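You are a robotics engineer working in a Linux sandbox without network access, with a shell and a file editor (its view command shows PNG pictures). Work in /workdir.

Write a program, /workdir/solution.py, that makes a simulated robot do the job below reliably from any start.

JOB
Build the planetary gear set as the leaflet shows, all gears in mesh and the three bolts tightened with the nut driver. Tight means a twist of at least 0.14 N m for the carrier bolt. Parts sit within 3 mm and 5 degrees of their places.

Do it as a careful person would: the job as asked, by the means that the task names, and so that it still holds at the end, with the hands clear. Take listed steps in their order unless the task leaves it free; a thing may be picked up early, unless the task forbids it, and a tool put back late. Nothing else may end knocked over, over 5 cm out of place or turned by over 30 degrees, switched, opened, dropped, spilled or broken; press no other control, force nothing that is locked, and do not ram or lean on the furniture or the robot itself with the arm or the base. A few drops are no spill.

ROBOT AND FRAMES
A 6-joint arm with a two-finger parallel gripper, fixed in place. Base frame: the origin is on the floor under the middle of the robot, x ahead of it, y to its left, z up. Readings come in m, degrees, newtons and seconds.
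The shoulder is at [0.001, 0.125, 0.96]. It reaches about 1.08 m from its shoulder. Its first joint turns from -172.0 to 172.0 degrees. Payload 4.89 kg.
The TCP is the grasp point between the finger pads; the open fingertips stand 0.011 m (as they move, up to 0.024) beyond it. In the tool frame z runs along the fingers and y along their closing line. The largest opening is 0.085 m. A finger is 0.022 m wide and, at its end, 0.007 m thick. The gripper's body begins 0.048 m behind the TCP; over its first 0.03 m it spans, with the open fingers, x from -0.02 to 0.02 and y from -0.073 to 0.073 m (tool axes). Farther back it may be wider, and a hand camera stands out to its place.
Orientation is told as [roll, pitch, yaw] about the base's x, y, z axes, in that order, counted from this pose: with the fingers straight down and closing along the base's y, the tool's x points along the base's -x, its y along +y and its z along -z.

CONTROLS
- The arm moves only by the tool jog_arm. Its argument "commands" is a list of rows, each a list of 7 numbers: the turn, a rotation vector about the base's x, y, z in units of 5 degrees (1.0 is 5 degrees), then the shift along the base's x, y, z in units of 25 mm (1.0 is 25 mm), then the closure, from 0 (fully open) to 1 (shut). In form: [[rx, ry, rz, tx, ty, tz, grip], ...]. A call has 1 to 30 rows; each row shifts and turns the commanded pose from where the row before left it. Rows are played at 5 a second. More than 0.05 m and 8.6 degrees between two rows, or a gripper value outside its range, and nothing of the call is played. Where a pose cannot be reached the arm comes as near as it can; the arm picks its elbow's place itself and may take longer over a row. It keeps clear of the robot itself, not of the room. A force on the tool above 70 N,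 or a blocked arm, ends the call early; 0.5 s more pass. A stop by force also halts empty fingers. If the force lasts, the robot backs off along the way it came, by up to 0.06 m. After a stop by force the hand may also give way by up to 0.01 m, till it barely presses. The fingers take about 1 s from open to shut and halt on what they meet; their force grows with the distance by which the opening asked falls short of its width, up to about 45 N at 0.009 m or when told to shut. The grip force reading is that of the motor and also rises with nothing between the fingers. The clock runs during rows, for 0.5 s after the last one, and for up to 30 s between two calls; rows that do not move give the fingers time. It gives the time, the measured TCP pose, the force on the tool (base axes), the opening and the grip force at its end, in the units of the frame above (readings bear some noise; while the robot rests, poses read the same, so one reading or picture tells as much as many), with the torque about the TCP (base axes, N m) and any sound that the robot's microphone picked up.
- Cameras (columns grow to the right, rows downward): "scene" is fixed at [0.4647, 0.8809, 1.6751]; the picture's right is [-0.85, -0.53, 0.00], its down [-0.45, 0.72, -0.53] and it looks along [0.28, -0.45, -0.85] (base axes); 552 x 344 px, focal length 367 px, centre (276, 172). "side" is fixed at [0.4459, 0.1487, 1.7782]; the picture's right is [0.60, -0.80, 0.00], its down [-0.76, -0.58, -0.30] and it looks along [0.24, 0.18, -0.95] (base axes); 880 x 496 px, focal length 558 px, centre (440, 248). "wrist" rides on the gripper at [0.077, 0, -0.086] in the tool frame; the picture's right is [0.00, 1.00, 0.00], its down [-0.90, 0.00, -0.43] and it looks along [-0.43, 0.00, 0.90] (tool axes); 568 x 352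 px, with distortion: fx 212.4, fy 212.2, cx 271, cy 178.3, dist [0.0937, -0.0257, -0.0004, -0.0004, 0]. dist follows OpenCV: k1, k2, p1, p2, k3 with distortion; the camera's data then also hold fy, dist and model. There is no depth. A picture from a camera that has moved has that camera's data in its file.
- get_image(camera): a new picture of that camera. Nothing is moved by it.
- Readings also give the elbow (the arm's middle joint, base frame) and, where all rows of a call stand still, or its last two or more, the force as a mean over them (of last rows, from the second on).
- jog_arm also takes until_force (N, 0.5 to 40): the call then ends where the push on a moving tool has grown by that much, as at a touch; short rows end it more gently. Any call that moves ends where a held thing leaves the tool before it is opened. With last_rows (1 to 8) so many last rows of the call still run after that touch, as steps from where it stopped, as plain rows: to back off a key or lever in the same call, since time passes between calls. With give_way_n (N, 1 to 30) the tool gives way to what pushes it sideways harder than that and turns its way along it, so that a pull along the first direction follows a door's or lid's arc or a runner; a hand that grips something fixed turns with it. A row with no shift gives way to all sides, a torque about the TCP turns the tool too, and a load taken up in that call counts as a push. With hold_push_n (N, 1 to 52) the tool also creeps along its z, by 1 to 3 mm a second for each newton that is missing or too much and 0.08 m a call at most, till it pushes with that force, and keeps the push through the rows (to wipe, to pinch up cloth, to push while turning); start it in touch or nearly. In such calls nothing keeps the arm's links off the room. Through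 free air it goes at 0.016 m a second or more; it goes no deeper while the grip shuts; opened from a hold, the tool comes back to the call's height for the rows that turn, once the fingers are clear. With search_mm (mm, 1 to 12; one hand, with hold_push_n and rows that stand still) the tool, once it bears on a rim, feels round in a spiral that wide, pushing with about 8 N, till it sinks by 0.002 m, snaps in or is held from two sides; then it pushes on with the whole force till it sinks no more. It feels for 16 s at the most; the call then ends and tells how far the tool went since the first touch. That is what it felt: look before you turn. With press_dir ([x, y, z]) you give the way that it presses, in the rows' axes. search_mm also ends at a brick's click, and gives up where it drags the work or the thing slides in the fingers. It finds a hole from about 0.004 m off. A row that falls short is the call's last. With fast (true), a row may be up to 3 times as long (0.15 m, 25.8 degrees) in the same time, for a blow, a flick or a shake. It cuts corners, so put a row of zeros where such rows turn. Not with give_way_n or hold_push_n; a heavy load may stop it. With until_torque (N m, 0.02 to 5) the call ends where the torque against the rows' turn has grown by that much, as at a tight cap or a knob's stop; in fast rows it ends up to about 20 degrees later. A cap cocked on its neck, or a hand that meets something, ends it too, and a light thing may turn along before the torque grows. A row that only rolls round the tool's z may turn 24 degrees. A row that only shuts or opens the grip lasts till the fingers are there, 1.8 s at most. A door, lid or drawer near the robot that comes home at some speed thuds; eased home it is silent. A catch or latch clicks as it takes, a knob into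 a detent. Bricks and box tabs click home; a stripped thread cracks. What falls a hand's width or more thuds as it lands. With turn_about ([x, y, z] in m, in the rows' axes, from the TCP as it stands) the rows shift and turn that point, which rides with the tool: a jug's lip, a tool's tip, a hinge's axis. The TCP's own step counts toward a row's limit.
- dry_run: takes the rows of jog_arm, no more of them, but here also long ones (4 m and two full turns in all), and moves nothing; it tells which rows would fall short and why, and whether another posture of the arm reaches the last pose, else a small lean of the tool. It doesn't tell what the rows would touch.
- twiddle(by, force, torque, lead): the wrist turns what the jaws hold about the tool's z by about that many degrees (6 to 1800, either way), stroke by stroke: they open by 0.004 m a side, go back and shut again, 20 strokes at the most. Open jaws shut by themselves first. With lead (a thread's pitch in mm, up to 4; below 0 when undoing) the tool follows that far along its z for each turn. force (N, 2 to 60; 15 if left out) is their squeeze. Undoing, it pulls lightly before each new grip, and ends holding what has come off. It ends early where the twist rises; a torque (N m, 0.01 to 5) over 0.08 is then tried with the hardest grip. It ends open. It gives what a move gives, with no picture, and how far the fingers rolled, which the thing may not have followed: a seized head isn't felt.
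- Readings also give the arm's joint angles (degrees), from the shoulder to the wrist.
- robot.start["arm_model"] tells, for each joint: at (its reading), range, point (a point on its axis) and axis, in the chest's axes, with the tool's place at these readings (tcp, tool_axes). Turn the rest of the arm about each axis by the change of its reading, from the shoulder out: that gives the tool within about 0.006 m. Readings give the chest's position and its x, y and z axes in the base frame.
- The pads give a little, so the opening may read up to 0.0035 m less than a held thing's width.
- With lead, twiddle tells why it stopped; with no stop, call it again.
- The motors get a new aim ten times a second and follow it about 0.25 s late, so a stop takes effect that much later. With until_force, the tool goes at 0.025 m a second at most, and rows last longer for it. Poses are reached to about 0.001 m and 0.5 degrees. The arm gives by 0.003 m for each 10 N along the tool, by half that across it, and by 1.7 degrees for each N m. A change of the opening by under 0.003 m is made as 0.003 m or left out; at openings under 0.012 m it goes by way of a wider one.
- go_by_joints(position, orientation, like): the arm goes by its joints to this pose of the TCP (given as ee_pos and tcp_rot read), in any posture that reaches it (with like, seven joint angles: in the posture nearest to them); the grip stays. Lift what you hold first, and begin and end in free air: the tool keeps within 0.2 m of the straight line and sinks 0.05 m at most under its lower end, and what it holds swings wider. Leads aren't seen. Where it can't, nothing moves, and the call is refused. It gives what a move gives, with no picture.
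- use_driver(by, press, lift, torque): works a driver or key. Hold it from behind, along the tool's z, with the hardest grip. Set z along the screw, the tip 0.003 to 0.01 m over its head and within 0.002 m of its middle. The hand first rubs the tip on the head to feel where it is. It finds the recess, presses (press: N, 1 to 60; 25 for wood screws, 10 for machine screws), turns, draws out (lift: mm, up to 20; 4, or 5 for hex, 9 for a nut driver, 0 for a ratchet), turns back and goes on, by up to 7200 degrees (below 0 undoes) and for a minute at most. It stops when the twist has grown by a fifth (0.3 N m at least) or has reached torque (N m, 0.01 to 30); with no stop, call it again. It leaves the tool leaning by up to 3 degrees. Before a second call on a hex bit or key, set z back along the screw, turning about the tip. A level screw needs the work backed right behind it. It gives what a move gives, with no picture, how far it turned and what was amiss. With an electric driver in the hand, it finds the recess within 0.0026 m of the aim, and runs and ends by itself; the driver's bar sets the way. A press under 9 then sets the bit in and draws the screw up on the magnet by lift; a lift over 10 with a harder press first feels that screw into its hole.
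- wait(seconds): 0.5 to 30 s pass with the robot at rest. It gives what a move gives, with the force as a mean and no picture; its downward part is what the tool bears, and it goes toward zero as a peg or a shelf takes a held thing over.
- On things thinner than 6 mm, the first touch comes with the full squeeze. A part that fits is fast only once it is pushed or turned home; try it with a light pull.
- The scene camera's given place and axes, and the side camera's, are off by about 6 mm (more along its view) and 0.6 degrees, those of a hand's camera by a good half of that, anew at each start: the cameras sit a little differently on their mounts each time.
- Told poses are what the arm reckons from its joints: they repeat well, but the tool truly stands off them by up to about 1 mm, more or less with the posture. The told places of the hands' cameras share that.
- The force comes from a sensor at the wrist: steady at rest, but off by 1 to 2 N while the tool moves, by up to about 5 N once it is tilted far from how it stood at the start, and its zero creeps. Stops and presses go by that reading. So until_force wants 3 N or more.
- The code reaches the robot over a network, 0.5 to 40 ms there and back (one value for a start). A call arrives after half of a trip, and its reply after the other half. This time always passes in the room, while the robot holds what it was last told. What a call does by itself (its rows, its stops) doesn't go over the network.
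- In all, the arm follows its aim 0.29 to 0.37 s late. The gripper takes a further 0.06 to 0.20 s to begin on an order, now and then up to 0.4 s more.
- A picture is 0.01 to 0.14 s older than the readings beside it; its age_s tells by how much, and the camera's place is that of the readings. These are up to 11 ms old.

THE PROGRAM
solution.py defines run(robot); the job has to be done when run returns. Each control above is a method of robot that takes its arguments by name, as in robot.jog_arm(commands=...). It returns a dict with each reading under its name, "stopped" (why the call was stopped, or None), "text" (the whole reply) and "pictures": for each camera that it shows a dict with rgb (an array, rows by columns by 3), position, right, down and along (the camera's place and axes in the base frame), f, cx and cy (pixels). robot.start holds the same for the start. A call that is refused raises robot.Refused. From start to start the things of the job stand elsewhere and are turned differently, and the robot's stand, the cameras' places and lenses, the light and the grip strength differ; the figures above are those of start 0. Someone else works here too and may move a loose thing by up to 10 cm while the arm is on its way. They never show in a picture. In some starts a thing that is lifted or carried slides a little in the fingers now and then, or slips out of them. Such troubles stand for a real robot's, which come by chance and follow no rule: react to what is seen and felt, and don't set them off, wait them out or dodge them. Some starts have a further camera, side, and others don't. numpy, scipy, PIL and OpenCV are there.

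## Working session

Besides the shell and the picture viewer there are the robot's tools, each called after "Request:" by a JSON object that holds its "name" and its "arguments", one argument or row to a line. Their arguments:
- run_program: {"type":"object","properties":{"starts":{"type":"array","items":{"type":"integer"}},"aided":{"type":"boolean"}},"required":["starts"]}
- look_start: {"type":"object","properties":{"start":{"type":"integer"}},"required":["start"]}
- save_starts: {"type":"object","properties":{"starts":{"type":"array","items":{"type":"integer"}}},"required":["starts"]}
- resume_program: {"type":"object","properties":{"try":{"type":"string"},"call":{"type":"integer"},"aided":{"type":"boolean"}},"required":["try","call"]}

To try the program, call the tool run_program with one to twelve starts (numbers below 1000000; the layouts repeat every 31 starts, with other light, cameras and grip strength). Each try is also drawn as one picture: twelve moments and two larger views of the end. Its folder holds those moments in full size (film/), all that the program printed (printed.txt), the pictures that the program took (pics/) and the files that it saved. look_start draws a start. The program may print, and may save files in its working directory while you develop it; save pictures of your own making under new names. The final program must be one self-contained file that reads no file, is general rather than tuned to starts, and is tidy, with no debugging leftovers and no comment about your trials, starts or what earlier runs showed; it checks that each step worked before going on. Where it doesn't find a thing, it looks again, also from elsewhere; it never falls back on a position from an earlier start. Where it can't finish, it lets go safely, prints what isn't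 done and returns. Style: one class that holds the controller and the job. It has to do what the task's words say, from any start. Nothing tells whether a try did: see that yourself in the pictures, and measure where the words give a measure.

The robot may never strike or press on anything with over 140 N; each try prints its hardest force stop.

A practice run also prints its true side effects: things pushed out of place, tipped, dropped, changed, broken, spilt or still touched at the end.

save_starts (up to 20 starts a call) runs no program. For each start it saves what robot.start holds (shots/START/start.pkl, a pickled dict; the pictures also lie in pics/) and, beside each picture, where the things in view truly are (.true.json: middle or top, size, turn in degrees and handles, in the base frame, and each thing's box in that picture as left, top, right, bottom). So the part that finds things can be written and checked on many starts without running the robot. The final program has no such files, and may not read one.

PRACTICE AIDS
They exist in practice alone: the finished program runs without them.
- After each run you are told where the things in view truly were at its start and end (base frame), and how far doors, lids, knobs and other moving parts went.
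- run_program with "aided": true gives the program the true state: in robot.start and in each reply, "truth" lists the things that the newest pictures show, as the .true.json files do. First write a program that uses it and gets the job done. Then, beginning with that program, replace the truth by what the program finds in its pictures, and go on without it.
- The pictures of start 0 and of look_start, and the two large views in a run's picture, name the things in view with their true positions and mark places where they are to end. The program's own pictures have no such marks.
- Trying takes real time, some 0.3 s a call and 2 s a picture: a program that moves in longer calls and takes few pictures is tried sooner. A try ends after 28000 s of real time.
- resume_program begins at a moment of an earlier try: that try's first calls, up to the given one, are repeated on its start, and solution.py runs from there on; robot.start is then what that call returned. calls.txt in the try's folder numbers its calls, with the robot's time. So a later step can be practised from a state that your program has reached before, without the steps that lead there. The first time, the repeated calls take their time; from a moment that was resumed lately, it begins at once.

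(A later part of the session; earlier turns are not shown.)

```bash
cd /workdir && cat src/f_grasps.py
```

```text
# ---------------------------------------------------------------- ways to take a part

FIT, RAISE, MOVE = "fit", "raise", "move"


def grasp_of(thing, purpose, cost, point, drop, yaw, pitch, width=None):
    """A way to take a thing: to fit it, to raise it upright or only to move it to a better place."""
    width = width or thing.kind.grip[0]
    hand = pinching(point, drop, width, yaw, pitch)
    cost += 0.02 * abs(wrap(yaw - bearing(point - SHOULDER))) + 0.5 * (pitch < 0)
    return Record(purpose=purpose, cost=cost, point=point, hand=hand, width=width)


def leaning(pose, lean):
    """The pose of a driver in its stand, tipped toward the shoulder."""
    axis = heading(bearing(pose.origin - SHOULDER) - 90)
    return nudged(pose, np.concatenate([ORIGIN, lean * axis]), pose.origin + 16 * UP)


def upright_grasps(thing, floor):
    kind, spin = thing.kind, spin_of(thing.pose)
    _, contact, tips = kind.grip
    point = to_world(thing.pose, contact * UP)
    drop = min(contact - tips, point[2] - floor - 0.3)
    for lean, turn in itertools.product((2, 4) if kind is DRIVER else (), (90, -90)):
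        grasp, pose = grasp_of(thing, FIT, 15 * lean, point, drop, bearing(point - SHOULDER) + turn, 0), leaning(thing.pose, lean)
        yield changed(grasp, pose=pose, point=to_world(pose, contact * UP),
                      hand=hand_holding(relative(hand_frame(grasp.hand), thing.pose), pose))
    for yaw in spin + np.arange(0, 360, 15 if kind is RING else 12):
        if kind is RING:
            yield from (grasp_of(thing, purpose, cost, point + RING_WALL * heading(yaw + turn), drop, yaw, pitch)
                        for turn in (90, -90) for purpose, cost, pitch in ((FIT, 0, 0), (MOVE, 200, 20), (MOVE, 200, -20)))
            continue
        for pitch in (0, 8, -8, 16, -16, 25, -25, 33, -33, 40, -40, 46):
            direct = abs(pitch) < (20 if kind is WASHER else 1)
            yield grasp_of(thing, FIT if direct else MOVE, abs(pitch) + 200 * (not direct), point,
                           drop if direct else min(drop + 2, point[2] - floor - 1, contact - 6.5 * (kind is PLATE)), yaw, pitch)
    if kind in (NEEDLE, PLANET):
        yield from stretched_grasps(thing, point, point[2] - floor - 1)


def stretched_grasps(thing, point, drop):
    """Ways to take a thing at the very end of the arm's reach, with only the leading corners of the pads."""
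    yaw = bearing(SHOULDER - point) + 14
    for pitch, short in itertools.product((48, 52), (0, 4, 8, 11, 14)):
        yield grasp_of(thing, MOVE, 200 + pitch + 5 * short, point + short * heading(yaw), drop, yaw, pitch)


def fallen_grasps(thing, floor):
    """Ways to take a tilted thing, with the closing line across its axis, so that it can be set down level."""
    for grasp in upright_grasps(thing, floor):
        skew = abs(heading(grasp.hand[3] + 90) @ thing.pose.axes[:, 2])
        pitch = upright_pitch(relative(hand_frame(grasp.hand), thing.pose))
        if skew < 0.2 and abs(pitch) < 45:
            yield changed(grasp, purpose=MOVE, cost=100 * skew + abs(pitch) + abs(grasp.hand[4]) / 2)


def inverted_grasps(thing, floor):
    point = to_world(thing.pose, 21 * UP)
    for yaw, pitch in itertools.product(np.arange(0, 360, 12), (0, 15, -15, 30, -30, 42)):
        yield grasp_of(thing, MOVE, 200 + abs(pitch), point, point[2] - floor - 1, yaw, pitch)


def side_grasps(thing, floor):
    kind, ends = thing.kind, [thing.pose]
    if kind is NEEDLE:
        ends.append(compose(thing.pose, frame(kind.height * UP, turned(pitch=180))))
    for pose in ends:
        yaw = bearing(pose.axes[:, 2])
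        edge = to_world(pose, kind.side_grip * UP)
        depth = min(edge[2] - floor - 1, kind.radius - 0.5, 10)
        ways = [(RAISE, 160 - pitch, 0, pitch) for pitch in (60, 53, 46)]
        ways += [(MOVE, 200 + abs(pitch) + abs(wrap(turn, 180)), turn, pitch)
                 for turn in (0, 15, -15, 30, -30, 180, 165, 195, 150, 210) for pitch in (0, 15, -15, 28, -28, 38, -38, 45)]
        for (purpose, cost, turn, pitch), drop in itertools.product(ways, (depth, depth - 2)):
            behind, ahead = pad_chord(drop, pitch)
            point = edge + ((ahead - behind) / 2 - 2 * (purpose == MOVE) - 0.2 * abs(wrap(turn, 180))) * heading(yaw)
            grasp = grasp_of(thing, purpose, cost + 3 * (depth - drop), point, drop, yaw + turn, pitch)
            yield changed(grasp, pose=pose)
        crosswise = (90, 100, 80, -90, -100, -80) if kind.height < 30 else ()
        for turn, pitch in itertools.product(crosswise, (0, 15, -15, 28, -28, 38, -38, 45)):
            yield grasp_of(thing, MOVE, 250 + abs(pitch) + 2 * abs(abs(turn) - 90), middle_of(thing), depth,
                           yaw + turn, pitch, kind.height)


def best_grasp(thing, floor, relief):
    """The cheapest way to take a thing that keeps clear of all else, or None."""
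    lean = lean_of(thing.pose)
    ways = upright_grasps if lean < 45 else side_grasps if lean < 135 else inverted_grasps
    if thing.fallen and lean < 50:
        ways = fallen_grasps
    best = None
    for grasp in sorted(ways(thing, floor), key=lambda grasp: grasp.cost):
        if best and grasp.cost >= best.cost:
            break
        for play, penalty in ((12, 0), (6, 8)):
            margin = margin_at(relief, grasp.hand, grasp.width + play)
            cost = grasp.cost + penalty + {2: 12, 4: 5, 8: 1, 14: 0}.get(margin, np.inf)
            if cost < (best.cost if best else np.inf):
                best = Record(**{"pose": thing.pose, **vars(grasp), "cost": cost, "opening": grasp.width + play})
    return best
```

```bash
cd /workdir && cat src/g_builder.py
```

```text
# ---------------------------------------------------------------- the controller and the job

ROOM = chart_of((-1200, -1200), (1260, 1200), 10)
FINAL_TWIST = 0.24
DRIVER_REACH = 91.0
DRIVER_PUSH, GIVE_PER_NEWTON = 12.0, 0.45
ROUND_SHIFTS = np.vstack([ORIGIN, circle(1.0, count=4), circle(1.8, count=6), circle(3.0, count=10)])
LONG_SHIFTS = sorted([*corners(range(-6, 7, 2), (0,), (0,)), *corners(range(-3, 4, 2), (-1.4, 1.4), (0,))], key=np.linalg.norm)


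class GearSetBuilder:
    """Drives the robot through the leaflet's steps.  A step that goes wrong raises RuntimeError and is tried anew."""

    def __init__(self, robot):
        self.robot = robot
        self.read(robot.start)
        self.aim = self.hand.copy()
        self.closure = 0.0
        self.mount = np.zeros(6)
        self.bench = NOMINAL_BENCH_HEIGHT
        self.chart = ROOM
        self.bench_seen = np.zeros(ROOM.size, bool)
        self.surroundings = np.full(self.chart.size, self.bench, np.float32)
        self.inland = None
        self.things = []
        self.fitted = []
        self.held = None
        self.empty_spots = []
        self.slip = None
        self.free_bench = None
        self.seat_in_doubt = False
        self.surveys = 0

    # ------------------------------------------------------------ moving

    def read(self, reply):
        self.reply = reply
        self.hand = unwound(np.concatenate([1000 * np.asarray(reply["ee_pos"]), reply["tcp_rot"][::-1]]))
        self.opening = 1000 * reply["opening"]

    def play(self, path, **options):
        """Plays a row for each hand pose of a path; tells whether the hand got to its end."""
        rows = []
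        for hand in path:
            turn = Rotation.from_matrix(turned(*hand[3:]) @ turned(*self.aim[3:]).T).as_rotvec(degrees=True)
            rows.append([*map(float, turn / 5), *map(float, (hand[:3] - self.aim[:3]) / 25), self.closure])
            self.aim = hand.copy()
        for first in range(0, len(rows), 30):
            self.read(self.robot.jog_arm(commands=rows[first:first + 30], **options))
            if self.held and self.opening < self.held.width - 3.6:
                self.slip = Record(kind=self.held.kind, place=np.array([*self.hand[:2], self.bench]))
                self.aim, self.held = self.hand.copy(), None
                raise RuntimeError(f"the {self.slip.kind.name} slipped out of the fingers")
            if self.reply["stopped"] or "out of reach" in self.reply["text"]:
                self.aim = self.hand.copy()
                return False
        return True

    def line(self, start, goal, step=30.0):
        count = int(max(np.linalg.norm(goal[:3] - start[:3]) / step, np.linalg.norm(goal[3:] - start[3:]) / 7.5)) + 1
        return list(np.linspace(start, goal, count + 1)[1:])

    def follow(self, path):
        """Follows a path through free air, and takes out the drift between the aim and the hand."""
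        if not self.play([*path, path[-1]]):
            raise RuntimeError("the arm was stopped on its way")
        drift = np.concatenate([self.hand[:3] - self.aim[:3], wrap(self.hand[3:] - self.aim[3:])])
        self.aim += 0.6 * drift * (np.abs(drift) > 0.4)

    def move(self, goal, step=30.0):
        self.follow(self.line(self.aim, goal, step))

    def rise(self, height):
        self.move(shifted(self.aim, height * UP), 15)

    def lower(self, height, force=5.0, step=3.0):
        """Lowers the hand to a height or to a touch, and tells how far above that height it ends."""
        goal = np.array([*self.aim[:2], height, *self.aim[3:]])
        if not self.play(self.line(self.aim, goal, step), until_force=force):
            self.aim = np.array([*goal[:2], self.hand[2], *goal[3:]])
        return self.hand[2] - height

    def load(self):
        """The points of what the hand holds, in the tool frame."""
        return bodies(self.held.kind.shape, self.held.grip) if self.held else []

    def relief(self, without=None):
        return relief_of(self.chart, self.surroundings, [thing for thing in self.things if thing is not without])

    def travel(self, goal):
        """Takes the hand over everything on the bench to a pose in free air."""
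        relief, load, start = self.relief(), self.load(), self.aim
        opening, margin = min(self.opening, FULL_OPENING), 18 if load else 8
        lowest = np.vstack([*gripper(round(opening)).fingers, *load])

        def height_needed(hand):
            over_parts = self.bench + SUN.height - to_world(hand_frame(hand), lowest)[:, 2].min()
            away = min(level_gap(hand, start), level_gap(hand, goal)) > 70
            return hand[2] + margin + max(lift_needed(relief, hand, opening, 3, load), over_parts if away else -np.inf)

        path = path_between(start, unwound(goal), height_needed)
        if path is None:
            raise RuntimeError("there is no way for the arm to a pose")
        end = np.array([*goal[:3], *path[-1][3:]])
        self.follow(self.line(start, path[0], 20) + list(path) + self.line(path[-1], end, 20))

    def open_to(self, opening):
        self.closure = float(np.clip(1 - opening / FULL_OPENING, 0, 1))
        self.play([self.aim])

    def let_go(self, play=6.0):
        width, self.held = self.held.width, None
        self.open_to(width + play)

    # ------------------------------------------------------------ looking

    def look(self):
        """A view of the wrist camera, in which the gripper hides what lies behind it."""
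        picture = self.robot.get_image(camera="wrist")["pictures"]["wrist"]
        tool, parts = hand_frame(self.hand), gripper(round(self.opening))
        view = hidden(make_view(picture, self.mount), [to_world(tool, points) for points in parts.fingers + parts.linkage])
        return changed(view, tool=tool)

    def past_load(self, view):
        """A view in which the held part hides what lies behind it."""
        return hidden(view, [to_world(view.tool, points) for points in self.load()])

    def look_from(self, hand):
        """A view from a pose, or from as much higher as keeps the hand clear."""
        lift = lift_needed(self.relief(), hand, self.opening, 2, self.load())
        self.travel(within_reach(shifted(hand, max(lift + 5, 0) * UP)))
        return self.look()

    def beside(self, hand):
        """A second pose from which to see what lies under a hand pose."""
        relief = self.relief()
        ahead, left = heading(hand[3]), heading(hand[3] + 90)
        poses = [shifted(hand, shift + 10 * UP) for shift in (60 * ahead, 50 * left, -50 * left, -45 * ahead)]
        poses = [pose for pose in poses if reachable(pose) and reachable(shifted(pose, 40 * UP))] or [shifted(hand, 25 * UP)]
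        return min(poses, key=lambda pose: max(lift_needed(relief, pose, self.opening, 2, self.load()), 15))

    def viewpoints(self):
        """Hand poses, high over the bench as far as it has been seen, that show all of it."""
        bench = ROOM.points[self.bench_seen]
        if len(bench) == 0:
            raise RuntimeError("the bench is not in sight")
        from_walls = depth_within(ROOM, area_of(ROOM, np.vstack([bench, SHOULDER])))
        from_bench = depth_within(ROOM, ~area_of(ROOM, bench))
        poses = []
        for radius, step, pitch in ((500, 20, 10), (650, -16, 10), (790, 13, 0)):
            for yaw in np.arange(-150, 150, abs(step))[::np.sign(step)] + (self.surveys * 0.4 * step) % abs(step):
                point = SHOULDER * [1, 1, 0] + radius * heading(yaw) + (self.bench + 230) * UP
                if look_up(ROOM, from_walls, point) > 70 and look_up(ROOM, from_bench, point) < 40:
                    poses.append(np.array([*point, yaw, pitch, 0.0]))
        return poses

    def survey(self):
        """Looks over the whole bench and notes where everything is."""
        if not self.held:
            self.open_to(FULL_OPENING)
        scene, views, visited = make_view(self.robot.start["pictures"]["scene"], np.zeros(6)), [], []
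        for _ in range(4):
            self.bench_seen |= bare_bench([scene] + views, ROOM, self.bench)
            for pose in self.viewpoints():
                if not any(np.allclose(pose, other) for other in visited):
                    self.travel(pose)
                    views.append(self.past_load(self.look()))
                    visited.append(pose)
        self.surveys += 1
        self.take_stock(views)
        return views

    def take_stock(self, views):
        """Finds the things in the views, and takes all else that isn't bench for an obstacle."""
        bench = ROOM.points[self.bench_seen]
        chart = chart_of(bench.min(axis=0) - 80, bench.max(axis=0) + 80, 2.0)
        bare = bare_bench(views, chart, self.bench)
        self.things = find_things(views, chart, self.bench, bare, self.things, self.fitted, [self.held] if self.held else [])
        if self.slip and self.slip.kind.colour != "brass":
            self.seek_fallen(views)
        top = area_of(chart, chart.points[bare])
        floor = area_of(chart, np.vstack([chart.points[bare], SHOULDER])) & ~top
        for thing in self.things:
            bare |= depth_within(chart, ~footprint(chart, thing)) < (70 if thing.kind is DRIVER else 14)
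        depth = depth_within(chart, ~bare & ~floor)
        bulky = depth_within(chart, depth < 14) < 16
        self.surroundings = (self.bench + bulky * np.interp(depth, [0, 20, 150], [8, 88, 270])).astype(np.float32)
        self.chart, self.inland = chart, depth_within(chart, top)

    def seek_fallen(self, views):
        """Looks on top of the other things for the part that slipped out, unless all of its kind are accounted for."""
        kind = self.slip.kind
        sure = [thing.pose for thing in self.things if thing.kind is kind and thing.score > (0.4 if kind is DRIVER else 0.55)]
        sure += [compose(self.the(CARRIER).pose, part.seat) for part in self.fitted if part.kind is kind]
        if self.held or len(sure) >= kind.count:
            return
        views = [hidden(view, [points for pose in sure for points in bodies(kind.shape, pose)]) for view in views]
        found = find_fallen(views, *self.free_bench, kind, self.slip.place)
        rivals = [thing for thing in self.things if thing.kind is kind and overlap(thing, found)]
        if found.score > max([0.42] + [rival.score + 0.1 for rival in rivals]):
            self.things = [thing for thing in self.things if all(thing is not rival for rival in rivals)] + [found]

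    def the(self, kind):
        for thing in self.things:
            if thing.kind is kind:
                return thing
        raise RuntimeError(f"the {kind.name} is not in sight")

    def calibrate(self, far_views):
        """Finds the camera's true mount and the bench's height by looking at the carrier from all sides.

        If the far views disagree about the carrier, the camera is first supposed to sit farther forward or back.
        """
        for depth in (9, -9, 0):
            if not any(thing.kind is CARRIER and thing.score > 0.4 for thing in self.things):
                self.take_stock([mounted(view, np.array([0, 0, depth, 0, 0, 0.0])) for view in far_views])
        carrier = self.the(CARRIER)
        outward = bearing(carrier.pose.origin - SHOULDER)
        views = [self.look_from(np.array([*(carrier.pose.origin + height * UP + pitch * heading(outward + turn)),
                                          outward + turn, pitch, 0.0]))
                 for turn, pitch, height in ((0, 0, 130), (-120, 20, 90), (-60, 0, 70), (0, -15, 90), (60, 0, 70), (120, 20, 90))]
        views += best_views(far_views, carrier.pose.origin, 2)

        def sightings(spin):
            guesses = [nudged(carrier.pose, np.array([0, 0, lift, 0, 0, spin + turn]))
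                       for lift in range(-12, 13, 4) for turn in (-4, 0, 4)]
            return [recognise([view], CARRIER, CARRIER.shape, guesses, 16) for view in views]

        found = max(sightings(0), sightings(60), key=lambda found: sum(thing.score for thing in found))
        views, poses = [view for view, thing in zip(views, found) if thing.score > 0.45], [
            refine([view], CARRIER.shape, thing.pose, (5, 5, 5, 2, 2, 2)) for view, thing in zip(views, found) if thing.score > 0.45]
        if len(views) < 6:
            raise RuntimeError("the carrier is not where it was seen")
        marks = np.vstack([PINS + PIN_TOP * UP, POSTS + POST_TOP * UP, circle(CARRIER.radius, CARRIER_FLOOR, 4)])
        mount, pose = fit_mount(views, poses, marks)
        if score_of([mounted(view, mount) for view in views], CARRIER.shape, pose) < 0.5:
            raise RuntimeError("the views of the carrier don't agree")
        self.mount, self.bench = mount, pose.origin[2]
        self.take_stock([mounted(view, mount) for view in far_views])
        self.free_bench = self.chart, (self.surroundings < self.bench + 1) & (self.inland > 0)

    def floor_under(self, thing):
        others = [other for other in self.things if other is not thing]
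        return floor_at(middle_of(thing), self.bench, others) if thing.kind.radius < 30 else self.bench

    def measure(self, thing, views):
        """Finds a thing anew in close views; a small one may turn out to be of the other small kind."""
        spot = middle_of(thing)
        spot[2] = self.floor_under(thing)
        small = thing.kind.colour == "brass"
        if small and thing.shape is not BOLT_HEAD:
            rivals = [recognise_small(views, kind, spot, 16, [thing.pose] * (kind is thing.kind and lean_of(thing.pose) > 45))
                      for kind in (NEEDLE, BOLT)]
        else:
            rivals = [] if thing.fallen else [recognise(views, thing.kind, thing.shape, poses_near(thing), 8)]
        slipped = self.slip and self.slip.kind is thing.kind and not small and lean_of(thing.pose) < 45
        if thing.fallen or slipped and rivals[0].score < 0.6:
            contact = to_world(thing.pose, thing.kind.grip[1] * UP)
            rivals.append(recognise_fallen(views, thing.kind, np.array([*contact[:2], self.bench]), 10))
        found = max(rivals, key=lambda rival: rival.score - 0.12 * rival.fallen)
        faint = small or thing.kind is RING or lean_of(thing.pose) > 45
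        gone = score_of(suited(views[-1:], found.kind), found.shape, found.pose) < 0.2 * found.score
        if gone or found.score < (0.3 if faint and not found.fallen else 0.4):
            self.empty_spots.append(spot)
            raise RuntimeError(f"the {thing.kind.name} is not where it was seen")
        if not found.fallen:
            found = settled(views, found, spot[2])
        if found.kind.teeth and lean_of(found.pose) < 45:
            found.pose = compose(found.pose, frame(ORIGIN, turned(tooth_phase(views, found.pose, found.kind.teeth)[0])))
        vars(thing).update(vars(found), checked=True)

    # ------------------------------------------------------------ taking and setting down

    def plan_grasp(self, thing):
        floor = min(self.floor_under(thing), self.bench + CARRIER_FLOOR)
< truncated lines 277-481 >
...       grip = refine(local, kind.shape, search(local, kind.shape, guesses, 0), (0.3, 0.3, 0.2, 1, 0.5, 1), pivot)
        elif kind is BOLT and self.held.purpose == RAISE:
            pivot = to_world(grip, (kind.grip[1] - 1) * UP)
            guesses = [nudged(grip, np.array([*(slide * grip.axes[:, 2]), skew, tilt, 0]), pivot)
                       for tilt in range(-42, 43, 3) for slide in (-1, 0, 1) for skew in (0, 6, -6)]
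            found = refine(local, kind.shape, search(local, kind.shape, guesses, 0), (0.5, 0.6, 0.5, 6, 5, 2), pivot)
            if not self.held.seen or score_of(local, kind.shape, found) > score_of(local, kind.shape, grip) + 0.15:
                grip = found
        elif kind is DRIVER and self.held.purpose == FIT:
            local, pivot = [changed(view, clear=np.ones_like(view.clear)) for view in local[-1:]], 10 * UP
            guesses = [nudged(grip, np.array([*(-slide * grip.axes[:, 2]), 0, tilt, 0]), pivot)
                       for slide in range(-6, 18) for tilt in np.arange(-3, 3.1, 1.5)]
            grip = refine(local, DRIVER_ENDS, search(local, DRIVER_ENDS, guesses, 0), (0, 0, 3, 0, 3, 0), pivot)
        elif kind not in (BOLT, DRIVER):
            guesses = [nudged(grip, np.array([0, 0, slide, 0, 0, turn]))
                       for slide in np.arange(-2, 15, 0.5) for turn in (range(-6, 7, 2) if kind is PLATE else (0,))]
            slid = search(local[-1:], kind.shape, guesses, 1)
            if slid.origin[2] - grip.origin[2] > 2.9:
                grip, local = slid, local[-1:]
            grip = refine(local, kind.shape, search(local, kind.shape, [grip], 3, 0.5), (2, 2, 0, 0, 0, 2 * (kind is PLATE)))
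        self.held.grip, self.held.seen = grip, True

    def views_over(self, hand, thing):
        """Two views from over a hand pose, in which a thing and the held part are measured."""
        views = [self.look_from(self.beside(hand)), self.look_from(hand)]
        self.check_grip(views)
        views = [self.past_load(view) for view in views]
        self.measure(thing, views)
        return views

    def planet_phase(self, views):
        """The mean angle by which the fitted planets' teeth stand off the carrier's axes."""
        carrier = self.the(CARRIER)
        phases = [tooth_phase(views, compose(carrier.pose, frame(pin + GEAR_SEAT * UP)), PLANET.teeth) for pin in PINS]
        teeth = PLANET.teeth.count
        return bearing(sum(clarity * heading(teeth * phase) for phase, clarity in phases)) / teeth

    def bring(self, pose):
        """Moves the held part to a pose, as exactly as the arm's steps allow."""
        goal = hand_holding(self.held.grip, pose)
        goal[3] = self.aim[3] + wrap(goal[3] - self.aim[3])
        for _ in range(3):
            self.move(goal)
            if level_gap(pose.origin, compose(hand_frame(self.hand), self.held.grip).origin) < 0.65:
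                break

    def insert(self, seat, depth):
        """Lowers the held part into a seat that it meets at a depth above it, feeling round if it lands on a rim.

        A part that was raised from its side turns in the fingers at a light push, so it is lowered more gently.
        """
        kind, raised = self.held.kind, self.held.purpose == RAISE
        enough = 2 if kind in (PLATE, BOLT) else max(depth - 8, depth / 2)
        overshoot = 0 if kind.drop else 1.5
        tries = [(shift, 0) for shift in (LONG_SHIFTS if raised else ROUND_SHIFTS)]
        if kind in (SUN, RING):
            tries[5:5] = [(ORIGIN, share * 360 / kind.teeth.count) for share in (0.2, -0.2, 0.4, -0.4)]
        for count, (shift, turn) in enumerate(tries):
            height = hand_holding(self.held.grip, seat)[2]
            self.bring(frame(seat.origin + (depth + 3) * UP + turned(self.aim[3]) @ shift, turned(turn) @ seat.axes))
            left = self.lower(height - overshoot, *((4, 1.2) if raised else (8, 3))) - overshoot
            if 2 < left < depth - (1 if raised else 5):
                left = self.lower(height - overshoot, 8 if raised else 15) - overshoot
            if left < enough:
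                return
            self.move(np.array([*self.aim[:2], height + depth + 3, *self.aim[3:]]))
            if not raised and (kind is DRIVER or count % 4 == 1):
                self.check_grip([self.look()])
        raise RuntimeError(f"the {kind.name} doesn't go into its seat")

    def bring_to_seat(self, kind, seat, depth):
        """Takes a part and lets it go in a seat, which is given in the carrier's frame."""
        self.take(kind)
        if kind is RING:
            self.check_grip([self.look()])
        carrier = self.the(CARRIER)
        period = kind.period or (360 / kind.teeth.count if kind.teeth else 5)
        goal = self.way_to_seat(carrier, frame(seat.origin + kind.drop * UP, seat.axes), np.arange(0, 360, period))
        hover = hand_holding(self.held.grip, compose(carrier.pose, goal))
        self.seat_in_doubt = True
        views = self.views_over(shifted(hover, max(depth + 12, 35) * UP), carrier)
        if kind in (SUN, RING):
            ratio = PLANET.teeth.count / kind.teeth.count * (1 if kind is RING else -1)
            goal = self.way_to_seat(carrier, goal, ratio * self.planet_phase(views) + period * np.arange(-1, 2))
        self.insert(compose(carrier.pose, goal), depth - kind.drop)
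        if kind is BOLT:
            self.start_thread()
        else:
            self.let_go(4 if kind is RING else 6)
        self.rise(45)

    def start_thread(self):
        """Gives the held bolt its first turn with the fingers, which end open."""
        self.held = None
        self.read(self.robot.twiddle(by=360, lead=THREAD_PITCH))
        self.aim, self.closure = self.hand.copy(), 1 - self.opening / FULL_OPENING

    def sits(self, kind, seat, view):
        """Whether a view shows a part of a kind in a seat."""
        carrier = self.the(CARRIER)
        shape = assembly_shape(self.fitted) + placed(kind.shape, seat, 0)
        carrier.pose = refine([view], shape, carrier.pose, (2, 2, 0, 0, 0, 2))
        shape = [changed(piece, weight=0) for piece in carrier.shape] + placed(kind.shape, seat)
        pose = refine(suited([view], kind), shape, carrier.pose, (2, 2, 0, 0, 0, 0))
        teeth_show = not kind.teeth or tooth_phase([view], compose(pose, seat), kind.teeth)[1] > 0.05
        outline_shows = score_of(suited([view], kind), shape, pose) > kind.seated_score
        return teeth_show and outline_shows and level_gap(pose.origin, carrier.pose.origin) < 2.2

    def seen_in_seat(self, kind, seat, times):
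        """Whether a part is seen in its seat so many times, from where the hand is and from two other sides."""
        others = [unwound(shifted(self.aim + turn * YAW, 10 * UP)) for turn in (90, -90)]
        views = itertools.chain([self.look()], map(self.look_from, filter(reachable, others)))
        return times in itertools.accumulate(int(self.sits(kind, seat, view)) for view in views)

    def fit(self, kind, seat, depth):
        """Fits a part into a seat, unless an earlier try has left one there."""
        if self.seat_in_doubt:
            over = to_world(self.the(CARRIER).pose, seat.origin + (kind.height + 50) * UP)
            self.travel(np.array([*over, bearing(over - SHOULDER), 0.0, 0.0]))
        if not (self.seat_in_doubt and self.seen_in_seat(kind, seat, 2)):
            self.bring_to_seat(kind, seat, depth)
            if not self.seen_in_seat(kind, seat, 1):
                raise RuntimeError(f"the {kind.name} doesn't sit in its seat")
        self.seat_in_doubt, carrier = False, self.the(CARRIER)
        self.fitted.append(Record(kind=kind, seat=seat, carrier_spin=spin_of(carrier.pose)))
        carrier.shape = assembly_shape(self.fitted)

    # ------------------------------------------------------------ tightening

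    def aim_driver(self, post):
        """Brings the nut driver over the bolt in a post, and gives the place of its socket when that bolt is tight.

        From that height the carrier's spin shows poorly, so a small change in it is mostly disregarded.
        """
        carrier, seat = self.the(CARRIER), frame(post + SOCKET_SEAT * UP)
        goal, spin = compose(carrier.pose, self.way_to_seat(carrier, seat, np.arange(0, 360, 30))), spin_of(carrier.pose)
        self.views_over(shifted(hand_holding(self.held.grip, goal), 45 * UP), carrier)
        change = wrap(spin_of(carrier.pose) - spin)
        carrier.pose.axes = turned(spin + (change / 4 if abs(change) < 3 else change))
        return to_world(carrier.pose, seat.origin)

    def tighten(self, post):
        """Runs a started bolt down with the nut driver, stroke by stroke, and draws it tight."""
        if not self.held:
            self.take(DRIVER)
        seat = self.aim_driver(post)
        shifts = itertools.cycle(np.vstack([circle(1.3, count=6), ORIGIN, circle(2.6, count=8), ORIGIN]))
        shift, lowest, misses = ORIGIN, np.inf, 0
        for _ in range(26):
            socket = self.held.grip.origin
            if abs(socket[2] - DRIVER_REACH) > 9 or misses > 2 and abs(socket[0]) > 2.5 or misses > 9:
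                raise RuntimeError("the nut driver has shifted in the fingers")
            home = seat + shift + socket[2] * UP
            rest = self.wind_back(home)
            resisted = self.stroke()
            if resisted and self.draw_tight(rest):
                self.rise(25)
                bolt = next(part for part in self.fitted if part.kind is BOLT and level_gap(part.seat.origin, post) < 1)
                bolt.seat = frame(post + TIGHT_TIP * UP)
                self.the(CARRIER).shape = assembly_shape(self.fitted)
                return
            level = self.hand[2] - home[2]
            if level < SOCKET_DEPTH - 3 or level < lowest - 0.3 and not resisted:
                misses = 0
            else:
                shift, misses = next(shifts) if misses else shift, misses + 1
            if level > SOCKET_DEPTH - 3:
                lowest = min(lowest, level)
            self.check_grip([self.look()])
        raise RuntimeError("a bolt doesn't come tight")

    def wind_back(self, home):
        """Lifts the driver off the bolt and winds the wrist back; gives the twist that the sensor reads in free air.

        home is the place of the hand when the socket sits on the tight bolt.
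        """
        height = min(self.hand[2] + SOCKET_DEPTH + 3, home[2] + SOCKET_DEPTH + THREAD_LENGTH + 3)
        self.move(np.array([*home[:2], height, self.aim[3], 0, 0]))
        wound = arm_at(self.aim).swing + 162
        self.follow([self.aim + turn * YAW for turn in np.linspace(0, wound - self.aim[3], 17)[1:]])
        return self.reply["moment"][2]

    def stroke(self):
        """Presses the driver on the bolt and turns it as far as the wrist goes; tells whether it met resistance."""
        if self.play([self.aim - turn * YAW for turn in range(10, 301, 10)], hold_push_n=DRIVER_PUSH, until_torque=0.1):
            self.aim[2] = self.hand[2] - GIVE_PER_NEWTON * DRIVER_PUSH
            return False
        return True

    def draw_tight(self, rest):
        """Turns on in small steps; tells whether the bolt bears the final twist."""
        self.lower(self.hand[2] - SOCKET_DEPTH, 6)
        for _ in range(int(min(170 - arm_at(self.aim).twist, 36) / 3)):
            self.play([self.aim - 3 * YAW] * 3)
            if self.reply["moment"][2] - rest > FINAL_TWIST:
                self.move(self.aim + 3 * YAW)
                return True
        return False

    def put_driver_back(self):
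        if not self.held and lean_of(self.the(DRIVER).pose) > 45:
            self.take(DRIVER)
        if self.held:
            self.stand_driver()

    # ------------------------------------------------------------ the job

    def steps(self):
        """The leaflet's steps, each with what it achieves."""
        def fitting(kind, places, height, depth, spin=0.0):
            for place in places:
                seat = frame(place + height * UP, turned(spin))
                yield f"fit a {kind.name}", functools.partial(self.fit, kind, seat, depth)

        yield "find the parts", lambda: self.calibrate(self.survey())
        yield from fitting(WASHER, [ORIGIN], CARRIER_FLOOR, 15)
        yield from fitting(WASHER, PINS, CARRIER_FLOOR, 25)
        yield from fitting(NEEDLE, PINS, GEAR_SEAT, 23)
        yield from fitting(PLANET, PINS, GEAR_SEAT, 23)
        yield from fitting(SUN, [ORIGIN], GEAR_SEAT, 18)
        yield from fitting(RING, [ORIGIN], CARRIER_FLOOR, 20, 3.75)
        yield from fitting(PLATE, [ORIGIN], POST_TOP, 37)
        yield from fitting(BOLT, POSTS, TIGHT_TIP + THREAD_LENGTH, 10)
        for post in POSTS:
            yield "tighten a bolt", functools.partial(self.tighten, post)
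        yield "put the nut driver back", self.put_driver_back
        yield from fitting(THRUST, [ORIGIN], POST_TOP + PLATE.height, 17)

    def back_off(self):
        """Takes the hand up to where it is clear of all parts, and draws it in if the arm is at full stretch."""
        self.aim = self.hand.copy()
        way = self.line(self.aim, shifted(self.aim, max(self.bench + 170 - self.aim[2], 0) * UP), 15)
        self.play([within_reach(hand) for hand in way])

    def recover(self):
        """Draws the hand back, puts down what it still holds and looks over the bench anew."""
        self.back_off()
        if self.held and self.held.purpose == RAISE:
            self.held.purpose, self.held.release_pitch = MOVE, min(upright_pitch(self.held.grip) + 90, 60)
        if self.held:
            with contextlib.suppress(RuntimeError):
                self.put_down()
            self.back_off()
        self.survey()
        if self.held:
            self.put_down()

    def attempt(self, step):
        """Does a step, trying anew after a trouble; gives the last trouble if it can't be done."""
        trouble = None
        for _ in range(10):
            try:
                if trouble:
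                    self.recover()
                step()
                return None
            except (RuntimeError, ValueError, self.robot.Refused) as error:
                trouble = error
        return trouble

    def withdraw(self):
        """Lets go safely of whatever is held and takes the hand clear."""
        if self.held and self.attempt(lambda: self.held and self.put_down()) and self.held:
            self.lower(self.landing(self.aim)[2] - 2, 4)
            self.let_go(12)
        self.back_off()

    def build(self):
        steps = list(self.steps())
        while steps:
            trouble = self.attempt(steps[0][1])
            if trouble:
                print(f"Stopped because {trouble}. Not done: {'; '.join(name for name, _ in steps)}.")
                break
            steps.pop(0)
        else:
            print("The gear set is built and its bolts are tight.")
        self.withdraw()


def run(robot):
    GearSetBuilder(robot).build()
```

```bash
cd /workdir && cat src/a_geometry.py src/b_parts.py src/e_robot.py
```

```text
"""Builds the planetary gear set of the leaflet with a six-joint arm and its wrist camera.

Lengths are in millimetres and angles in degrees.  A hand pose is the array
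[x, y, z, yaw, pitch, roll] of the TCP; a positive pitch lifts the camera over the fingers.
A part's pose is its origin, in the middle of its underside, and its axes.
"""
import contextlib
import functools
import itertools
from types import SimpleNamespace as Record

import cv2
import numpy as np
from scipy import ndimage, optimize
from scipy.spatial.transform import Rotation

ORIGIN = np.zeros(3)
UP = np.array([0.0, 0.0, 1.0])
YAW = np.array([0.0, 0.0, 0.0, 1.0, 0.0, 0.0])
FINGERS_DOWN = np.diag([-1.0, 1.0, -1.0])
NOMINAL_BENCH_HEIGHT = 740.0


# ---------------------------------------------------------------- geometry

def changed(record, **fields):
    return Record(**{**vars(record), **fields})


def wrap(angle, period=360.0):
    return (angle + period / 2) % period - period / 2


def heading(angle):
    """Level unit vectors at these angles about the vertical."""
    angle = np.radians(angle)
    return np.stack([np.cos(angle), np.sin(angle), np.zeros_like(angle)], axis=-1)


def bearing(vector):
    return np.degrees(np.arctan2(vector[..., 1], vector[..., 0]))


def unit(vector):
    return vector / np.maximum(np.linalg.norm(vector, axis=-1, keepdims=True), 1e-9)


def level_gap(first, second):
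    return np.linalg.norm(np.asarray(first)[..., :2] - np.asarray(second)[..., :2], axis=-1)


def turned(yaw=0.0, pitch=0.0, roll=0.0):
    return Rotation.from_euler("xyz", [roll, pitch, yaw], degrees=True).as_matrix()


def frame(origin, axes=None):
    return Record(origin=np.array(origin, float), axes=np.eye(3) if axes is None else axes)


def hand_frame(hand):
    return frame(hand[:3], turned(*hand[3:]) @ FINGERS_DOWN)


def to_world(pose, points):
    return np.asarray(points, float) @ pose.axes.T + pose.origin


def compose(outer, inner):
    return frame(to_world(outer, inner.origin), outer.axes @ inner.axes)


def relative(outer, pose):
    return frame((pose.origin - outer.origin) @ outer.axes, outer.axes.T @ pose.axes)


def nudged(pose, change, pivot=None):
    """A pose shifted by the first three numbers and turned by the last three, about a pivot or its origin."""
    turn, pivot = Rotation.from_rotvec(change[3:], degrees=True).as_matrix(), pose.origin if pivot is None else pivot
    return frame(pivot + turn @ (pose.origin - pivot) + change[:3], turn @ pose.axes)


def spin_of(pose):
    return float(bearing(pose.axes[:, 0]))


def lean_of(pose):
    return float(np.degrees(np.arccos(np.clip(pose.axes[2, 2], -1, 1))))


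def corners(xs, ys, zs):
    return np.array(list(itertools.product(xs, ys, zs)), float)


def circle(radius, z=0.0, count=24):
    return radius * heading(np.arange(count) * 360.0 / count) + z * UP

# ---------------------------------------------------------------- the parts

def solid(radius, bottom, top, weight=1.0, at=ORIGIN, inner=0.0):
    """A cylinder, or with an inner radius a tube; weight is the trust put in its outline."""
    normals = circle(1.0, count=int(np.clip(4 * radius, 16, 80)))
    return Record(middle=at, rim=at + radius * normals, normals=normals, radius=radius, inner=inner,
                  bottom=bottom, top=top, weight=weight, dark=False)


def face(radius, z, weight=1.0, at=ORIGIN):
    """A circular edge on an upper face."""
    return solid(radius, None, z, weight, at)


def bore(radius, z, weight=1.0, at=ORIGIN):
    """The mouth of a hole, which is darker than its surroundings."""
    return changed(face(radius, z, weight, at), dark=True)


def slab(length, width, top, weight=1.0, at=ORIGIN):
    """A box, of which only the upper edges are looked for."""
    normals = np.repeat(heading(np.arange(4) * 90.0), 16, axis=0)
    along = np.tile(np.linspace(-1, 1, 16), 4)[:, None] * np.cross(UP, normals)
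    return Record(middle=at, rim=at + (normals + along) * [length / 2, width / 2, 0], normals=normals,
                  radius=None, inner=0.0, bottom=0.0, top=top, weight=weight, dark=False)


def placed(shape, pose, weight=1.0):
    """The pieces of an upright shape, moved to a pose within another part."""
    lift, level = pose.origin[2], frame(pose.origin * [1, 1, 0], pose.axes)
    return [changed(piece, middle=to_world(level, piece.middle), rim=to_world(level, piece.rim),
                    normals=piece.normals @ pose.axes.T, top=piece.top + lift, weight=piece.weight * weight,
                    bottom=None if piece.bottom is None else piece.bottom + lift) for piece in shape]


def weighted(shape, weights):
    return [changed(piece, weight=weight) for piece, weight in zip(shape, weights)]


def bodies(shape, pose):
    """The solid pieces of a shape as convex sets of points; a wide tube comes in sectors."""
    sets = []
    for piece in (piece for piece in shape if piece.bottom is not None):
        rims = [piece.rim]
        if piece.inner > 30:
            walls = np.stack([piece.rim, piece.middle + piece.inner * piece.normals], axis=1)
            rims = [np.roll(walls, -first, axis=0)[:5:2].reshape(-1, 3) for first in range(0, len(walls), 4)]
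        sets += [to_world(pose, np.vstack([rim + piece.bottom * UP, rim + piece.top * UP])) for rim in rims]
    return sets


def kind_of(name, count, radius, height, shape, **more):
    """A kind of thing.

    period: the turn after which it looks the same, if it is not round.
    colour, band: the colour map in which the survey finds it, between these radii.
    middle: the height of the middle of its bulk.
    grip: the width that the fingers take, the height of the contact and that of the fingertips.
    leans, side_grip: how its axis leans when it lies on its side, and from which height the fingers take it then.
    drop: how far over its seat it is let go, where the fingers have no room to follow.
    seated_score: the least score with which it counts as seen in its seat.
    """
    traits = dict(period=None, colour="steel", band=(0, radius), middle=height / 2, grip=None, teeth=None,
                  leans=(), side_grip=None, drop=0.0, seated_score=0.39)
    return Record(name=name, count=count, radius=radius, height=height, shape=shape, **{**traits, **more})


PINS = 41.25 * heading(np.array([0.0, 120.0, 240.0]))
POSTS = 42.0 * heading(np.array([60.0, 180.0, 300.0]))
CARRIER_FLOOR, GEAR_SEAT, POST_TOP, PIN_TOP = 10.0, 12.0, 31.0, 35.0
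BLOCK_TOP, PEG_TOP, RACK_TOP = 9.0, 18.0, 29.0
PEGS = corners((-72, -24, 24, 72), (27,), (0,))
RACK_HOLES = corners((18, 48, 78), (-29,), (0,))
SHANK_LENGTH, THREAD_LENGTH, THREAD_PITCH, TIGHT_TIP = 16.0, 6.0, 1.0, 20.0
SOCKET_SEAT, SOCKET_DEPTH = 32.0, 8.0
RING_WALL = 62.2

CARRIER = kind_of("carrier", 1, 71, PIN_TOP, [
    solid(71, 0, CARRIER_FLOOR, 0), face(70.6, CARRIER_FLOOR, 0.5), solid(5, 0, 24, 0), face(4.75, 24.6),
    *(piece for at in PINS for piece in (solid(5.8, 0, PIN_TOP - 1, 0, at), face(5.85, PIN_TOP - 1, 1, at))),
    *(piece for at in POSTS for piece in (solid(7, 0, POST_TOP, 0, at), face(7, POST_TOP, 0.5, at),
                                          bore(3.1, POST_TOP, 1, at)))], period=120)
WASHER = kind_of("bronze washer", 4, 15, 2, [solid(15, 0, 2, inner=6.8), face(6.8, 2, 0.3)],
                 colour="bronze", grip=(30, 1, -2.5), drop=6.0)
NEEDLE = kind_of("needle bearing", 3, 9, 18, [solid(9, 0, 18, inner=6.2), bore(6.2, 18)],
                 colour="brass", grip=(18, 11, 4), leans=(90,), side_grip=10.5)
PLANET = kind_of("planet gear", 3, 21, 18, [solid(21, 0, 18, 0, inner=9.4), bore(9.4, 18), face(15.6, 18, 0.3)],
                 grip=(41.5, 11, 4), teeth=Record(count=15, radii=(17.8,), z=18))
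SUN = kind_of("sun gear", 1, 24.5, 56, [solid(24.5, 0, 18, 0), solid(10, 18, 56), solid(11, 38, 52, 0)],
              middle=16, grip=(22.4, 46, 36), teeth=Record(count=18, radii=(21.5,), z=18), leans=(90, 110), side_grip=36)
SUN_FROM_SIDE = weighted(SUN.shape, (0.5, 1, 0))
RING = kind_of("ring gear", 1, 68, 33, [solid(68, 0, 33, inner=65), solid(65, 0, 18, 0, inner=57.5), face(65, 33)],
               colour="dark", band=(58, 69), grip=(11.5, 9, 0.6), teeth=Record(count=48, radii=(59.5, 61), z=18), drop=11.0)
PLATE = kind_of("carrier plate", 1, 53, 20, [
    solid(53, 0, 5), solid(17, 5, 20, 0.5, inner=11.3), bore(11.3, 20),
    *(face(6.2, 5, 1, at) for at in PINS), *(bore(3.3, 5, 1, at) for at in POSTS)],
    period=120, grip=(34, 13, 7), seated_score=0.5)
THRUST = kind_of("thrust bearing", 1, 21, 10, [solid(21, 0, 10, inner=11.2), face(11.2, 10)],
                 grip=(42, 6, 2), seated_score=0.54)
BOLT = kind_of("bolt", 3, 6.5, 25, [solid(2.5, 0, SHANK_LENGTH), solid(6.5, SHANK_LENGTH, 17), solid(5.4, 17, 25)],
               colour="brass", band=(0, 9), grip=(10, 22, 18.5), leans=(76, 88, 102), side_grip=19.5, seated_score=0.28)
BOLT_HEAD = BOLT.shape[1:]
DRIVER = kind_of("nut driver", 1, 15, 109, [
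    solid(6, 5, 30), solid(3.7, 30, 52), solid(10.5, 55.3, 59, 0.5), solid(15, 63, 102), solid(12.7, 102, 110, 0), face(12.7, 110)],
    colour="blue", middle=85, grip=(30, 88, 68), leans=(90,), side_grip=72)
DRIVER_HANDLE = weighted(DRIVER.shape, (0, 0, 0, 1, 0, 1))
DRIVER_ENDS = weighted(DRIVER.shape, (0, 0, 2, 0, 0, 1))
STAND = kind_of("driver's stand", 1, 34, 27, [slab(55, 55, 27), bore(8.5, 27, 2)], period=90)
BLOCK = kind_of("wooden block", 1, 56, RACK_TOP, [
    slab(210, 110, BLOCK_TOP), slab(94, 30, RACK_TOP, 0.3, RACK_HOLES[1]),
    *(solid(10, 0, PEG_TOP, 0, at) for at in PEGS), *(bore(3.6, RACK_TOP, 2, at) for at in RACK_HOLES)],
    period=360, colour="wood")


def assembly_shape(fitted, weight=0.5):
    """The carrier with the parts that are fitted to it."""
    return CARRIER.shape + [piece for part in fitted for piece in placed(part.kind.shape, part.seat, weight)]


def thing_of(kind, shape, pose, score=1.0, checked=True, fallen=False):
    """A thing on the bench; it is checked once seen from near by, and fallen if it lies on other things."""
    return Record(kind=kind, shape=shape, pose=pose, score=score, checked=checked, fallen=fallen)


def middle_of(thing):
    return to_world(thing.pose, thing.kind.middle * UP)


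def resting_poses(kind, spot):
    """The ways in which a thing can rest on a spot of a level surface."""
    spins = np.arange(0, kind.period, 6) if kind.period else (0,)
    poses = [frame(spot, turned(spin)) for spin in spins]
    if kind is BOLT:
        poses = [frame(spot + kind.height * UP, turned(pitch=180))]
    for lean in kind.leans:
        tipped = frame(-kind.middle * turned(0, lean)[:, 2], turned(0, lean))
        lift = -np.vstack(bodies(kind.shape, tipped))[:, 2].min()
        poses += [compose(frame(spot + lift * UP, turned(direction)), tipped)
                  for direction in np.arange(0, 180 if kind is NEEDLE else 360, 15)]
    return poses


def fallen_poses(kind, spot):
    """The ways in which a thing can lie on others, with the place where the fingers take it over a spot of the bench."""
    leans, contact = np.degrees(np.arcsin(np.array([6, 12, 18]) / max(kind.radius, 28))), kind.grip[1]
    tilts = [turned(), *(turned(direction, lean) for lean in leans for direction in range(0, 360, 30))]
    tilts += [turned(direction, lean) for lean in (72, 90, 108) for direction in range(0, 360, 15) if kind.leans]
    return [frame(spot + (max(contact * axes[2, 2], 10) + lift) * UP - contact * axes[:, 2], axes)
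            for axes in tilts for lift in range(0, 45, 6)]

# ---------------------------------------------------------------- the arm and the room that it needs

SHOULDER = np.array([60.0, 0.0, 960.0])
UPPER_ARM, FOREARM, WRIST_OFFSET, WRIST_LINK, TOOL_LENGTH = 425.0, 392.0, 134.0, 100.0, 242.0
LINK_RADIUS, HOUSING = 62.0, 26.0
FULL_SPAN = UPPER_ARM + FOREARM
FULL_OPENING, PAD_WIDTH = 85.0, 22.0
MARGINS = (2, 4, 8, 14, 22)


def arm_at(hand):
    """How far the arm is stretched at a hand pose, the angles of its end joints and the middles of its links."""
    tool = hand_frame(hand)
    wrist = tool.origin - TOOL_LENGTH * tool.axes[:, 2]
    swing = bearing(wrist - SHOULDER) - np.degrees(np.arcsin(WRIST_OFFSET / max(level_gap(wrist, SHOULDER), WRIST_OFFSET)))
    side = heading(swing + 90)
    link = unit(np.cross(tool.axes[:, 2], side))
    end = wrist - WRIST_LINK * link - WRIST_OFFSET * side
    span = np.linalg.norm(end - SHOULDER)
    inward = unit(SHOULDER - end)
    bend = np.arccos(np.clip((FOREARM ** 2 + span ** 2 - UPPER_ARM ** 2) / (2 * FOREARM * span), -1, 1))
    forearm = np.cos(bend) * inward + np.sin(bend) * np.cross(side, inward)
    links = np.vstack([wrist - np.outer([0, 0.5 * WRIST_LINK, WRIST_LINK, WRIST_LINK + HOUSING], link),
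                       wrist + np.outer([50, -HOUSING], tool.axes[:, 2]),
                       end + np.outer([0.5 * WRIST_OFFSET, -HOUSING], side),
                       end + np.outer([-HOUSING, *range(0, 251, 50)], forearm)])
    return Record(span=span, swing=swing, twist=bearing(-link @ tool.axes * [1, -1, 1]), links=links)


def reachable(hand, reserve=4.0):
    arm = arm_at(hand)
    return (190 + 10 * reserve < arm.span < FULL_SPAN - reserve
            and abs(arm.twist) < 172 - 2 * reserve and abs(arm.swing) < 165)


def unwound(hand):
    """The same hand pose, with the yaw at which the last joint takes it."""
    arm = arm_at(hand)
    yaw = arm.swing - arm.twist
    return np.array([*hand[:3], yaw + wrap(hand[3] - yaw), *hand[4:]])


def hand_at(pose):
    """The hand pose of a tool frame."""
    angles = Rotation.from_matrix(pose.axes @ FINGERS_DOWN).as_euler("xyz", degrees=True)
    return unwound(np.concatenate([pose.origin, angles[::-1]]))


def hand_holding(grip, pose):
    """The hand pose that brings a part to a pose, given the part's pose in the tool frame."""
    return hand_at(compose(pose, relative(grip, frame(ORIGIN))))


def upright_pitch(grip):
    """The pitch of the hand at which a held part is upright."""
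    return hand_holding(grip, frame(ORIGIN))[4]


def shifted(hand, shift):
    return hand + np.concatenate([shift, np.zeros(3)])


def orbited(hand, point, turn):
    """A hand pose, carried round the vertical through a point."""
    return unwound(np.array([*(point + turned(turn) @ (hand[:3] - point)), hand[3] + turn, *hand[4:]]))


def within_reach(hand):
    """A hand pose, drawn in toward the shoulder if the arm would be fully stretched there."""
    for _ in range(12):
        if arm_at(shifted(hand, 15 * UP)).span > FULL_SPAN - 4:
            hand = shifted(hand, 6 * heading(bearing(SHOULDER - hand[:3])))
    return hand


def fingertip(opening):
    """How far the fingertips stand beyond the TCP; they swing on an arc."""
    return float(np.interp(opening, [0, 13, 26, 38, 51, 68, 85], [23.8, 24.1, 23.6, 22.5, 20.6, 16.7, 10.9]))


def loft(first, second, counts):
    """Points that fill the body between two rectangles, each given as (x from, x to, y from, y to, z)."""
    layers = np.linspace(first, second, counts[2])
    return np.vstack([corners(np.linspace(*row[:2], counts[0]), np.linspace(*row[2:4], counts[1]), row[4:]) for row in layers])


@functools.lru_cache(maxsize=None)
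def gripper(opening):
    """The fingers and the rest of the hand as convex sets of points in the tool frame."""
    tip, half = fingertip(opening), opening / 2
    knuckle = (-15, 15, half, half + 23, tip - 40)
    joint = (-21, 21, max(half - 12, 0), half + 35, tip - 58)
    finger = [loft((-11, 11, half, half + 7, tip), (-11, 11, half, half + 8, tip - 40), (6, 3, 9)),
              loft((-8, 8, half + 1, half + 11, tip - 8), knuckle, (4, 3, 7))]
    linkage = [loft(knuckle, joint, (4, 4, 3)), loft(joint, (-21, 21, 0, half + 35, -78), (4, 6, 4))]
    sides = np.array([[1, 1, 1], [1, -1, 1]])
    return Record(
        fingers=[side * points for side in sides for points in finger],
        linkage=[side * points for side in sides for points in linkage],
        body=np.vstack([*(circle(41, z, 20) for z in range(-85, -190, -13)),
                        loft((-54, -35, -20, 20, -83), (-54, -35, -20, 20, -128), (2, 4, 4)),
                        loft((62, 90, -14, 14, -80), (72, 100, -14, 14, -115), (3, 3, 4))]))


def relief_of(chart, surroundings, things):
    """The heights of everything on the bench, widened by each of the margins and by the arm's radius."""
    heights = surroundings.copy()
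    solids = [points for thing in things for points in bodies(thing.shape, thing.pose)]
    for points in sorted(solids, key=lambda points: points[:, 2].max()):
        cv2.fillConvexPoly(heights, cv2.convexHull(cells_of(chart, points)), float(points[:, 2].max()))
    heights = np.maximum(heights, surroundings)
    sizes = [2 * int(margin / chart.cell) + 1 for margin in (*MARGINS, LINK_RADIUS)]
    return Record(chart=chart, layers=[cv2.dilate(heights, cv2.getStructuringElement(cv2.MORPH_ELLIPSE, (size, size)))
                                       for size in sizes])


def lift_needed(relief, hand, opening, level, load=()):
    """How far a hand, with the points of its load, has to rise to keep the margin of this level."""
    tool, parts = hand_frame(hand), gripper(round(opening))
    groups = [(to_world(tool, np.vstack([*parts.fingers, *load])), level),
              (to_world(tool, np.vstack([*parts.linkage, parts.body])) - 4 * UP, min(level + 2, len(MARGINS) - 1)),
              (arm_at(hand).links - LINK_RADIUS * UP, -1)]
    return max((look_up(relief.chart, relief.layers[layer], points) - points[:, 2]).max() for points, layer in groups)


def margin_at(relief, hand, opening):
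    """The widest margin that a hand keeps on its way down to a pose, or 0 if it can't get there."""
    margin = 0
    if reachable(hand) and reachable(shifted(hand, 60 * UP)):
        for level, width in enumerate(MARGINS[:-1]):
            if lift_needed(relief, hand, opening, level) > 0:
                break
            margin = width
    return margin


def crowding(thing, hand, opening):
    """A measure of how near the hand comes to the round pieces of a thing; a touch counts as 1."""
    parts = gripper(round(opening))
    points = to_world(relative(thing.pose, hand_frame(hand)), np.vstack([*parts.fingers, *parts.linkage, parts.body]))
    total = 0.0
    for piece in (piece for piece in thing.shape if piece.bottom is not None and piece.radius):
        radii = level_gap(points, piece.middle)
        total += np.exp(-np.max([radii - piece.radius, piece.inner - radii, points[:, 2] - piece.top], axis=0).min() / 3)
    return total


def pad_chord(drop, pitch):
    """Where a level line, at a height above a pad's lowest corner, enters and leaves the pad."""
    tilt = np.radians(max(abs(pitch), 1e-3))
    behind = drop * np.tan(tilt)
    return -behind, min(drop / np.tan(tilt), PAD_WIDTH / np.cos(tilt) - behind)


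def pinching(point, drop, width, yaw, pitch):
    """The hand pose at which the pads meet on a point, with their lowest corners a drop below it."""
    side = 1 if pitch >= 0 else -1
    corner = point - drop * UP + side * np.mean(pad_chord(drop, pitch)) * heading(yaw)
    origin = corner - turned(yaw, pitch) @ FINGERS_DOWN @ [-side * PAD_WIDTH / 2, 0, fingertip(width)]
    return unwound(np.array([*origin, yaw, pitch, 0.0]))


def path_between(start, goal, height_needed):
    """Hand poses that lead from one to another over everything in between, or None.

    Where the straight way is out of reach, the path bulges in or out, and the hand stands upright on the way.
    """
    middle = (start + goal) / 2
    inward = unit((SHOULDER - middle[:3]) * [1, 1, 0])
    for righting, bulge in itertools.product((0, 1), (0, 60, 140, -80, 240, -200)):
        length = level_gap(start, goal) + np.pi * abs(bulge)
        turn = np.linalg.norm(goal[3:] - start[3:]) + np.pi * righting * np.abs([start[4:], goal[4:]]).max()
        shares = np.linspace(0, 1, 2 + int(max(length / 30, turn / 7.5)))[:, None]
        path = start + shares * (goal - start)
        path[:, :3] += bulge * np.sin(np.pi * shares) * inward
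        path[:, 4:] *= 1 - righting * np.sin(np.pi * shares)
        heights = np.array([max(hand[2], height_needed(hand)) for hand in path])
        steps = np.abs(np.arange(len(path))[:, None] - np.arange(len(path)))
        path[:, 2] = (heights - 15 * np.maximum(steps - 1, 0)).max(axis=1)
        twists = [arm_at(hand).twist for hand in path]
        if all(reachable(hand, 0) for hand in path) and np.abs(np.diff(twists)).max() < 90:
            return path
    return None
```

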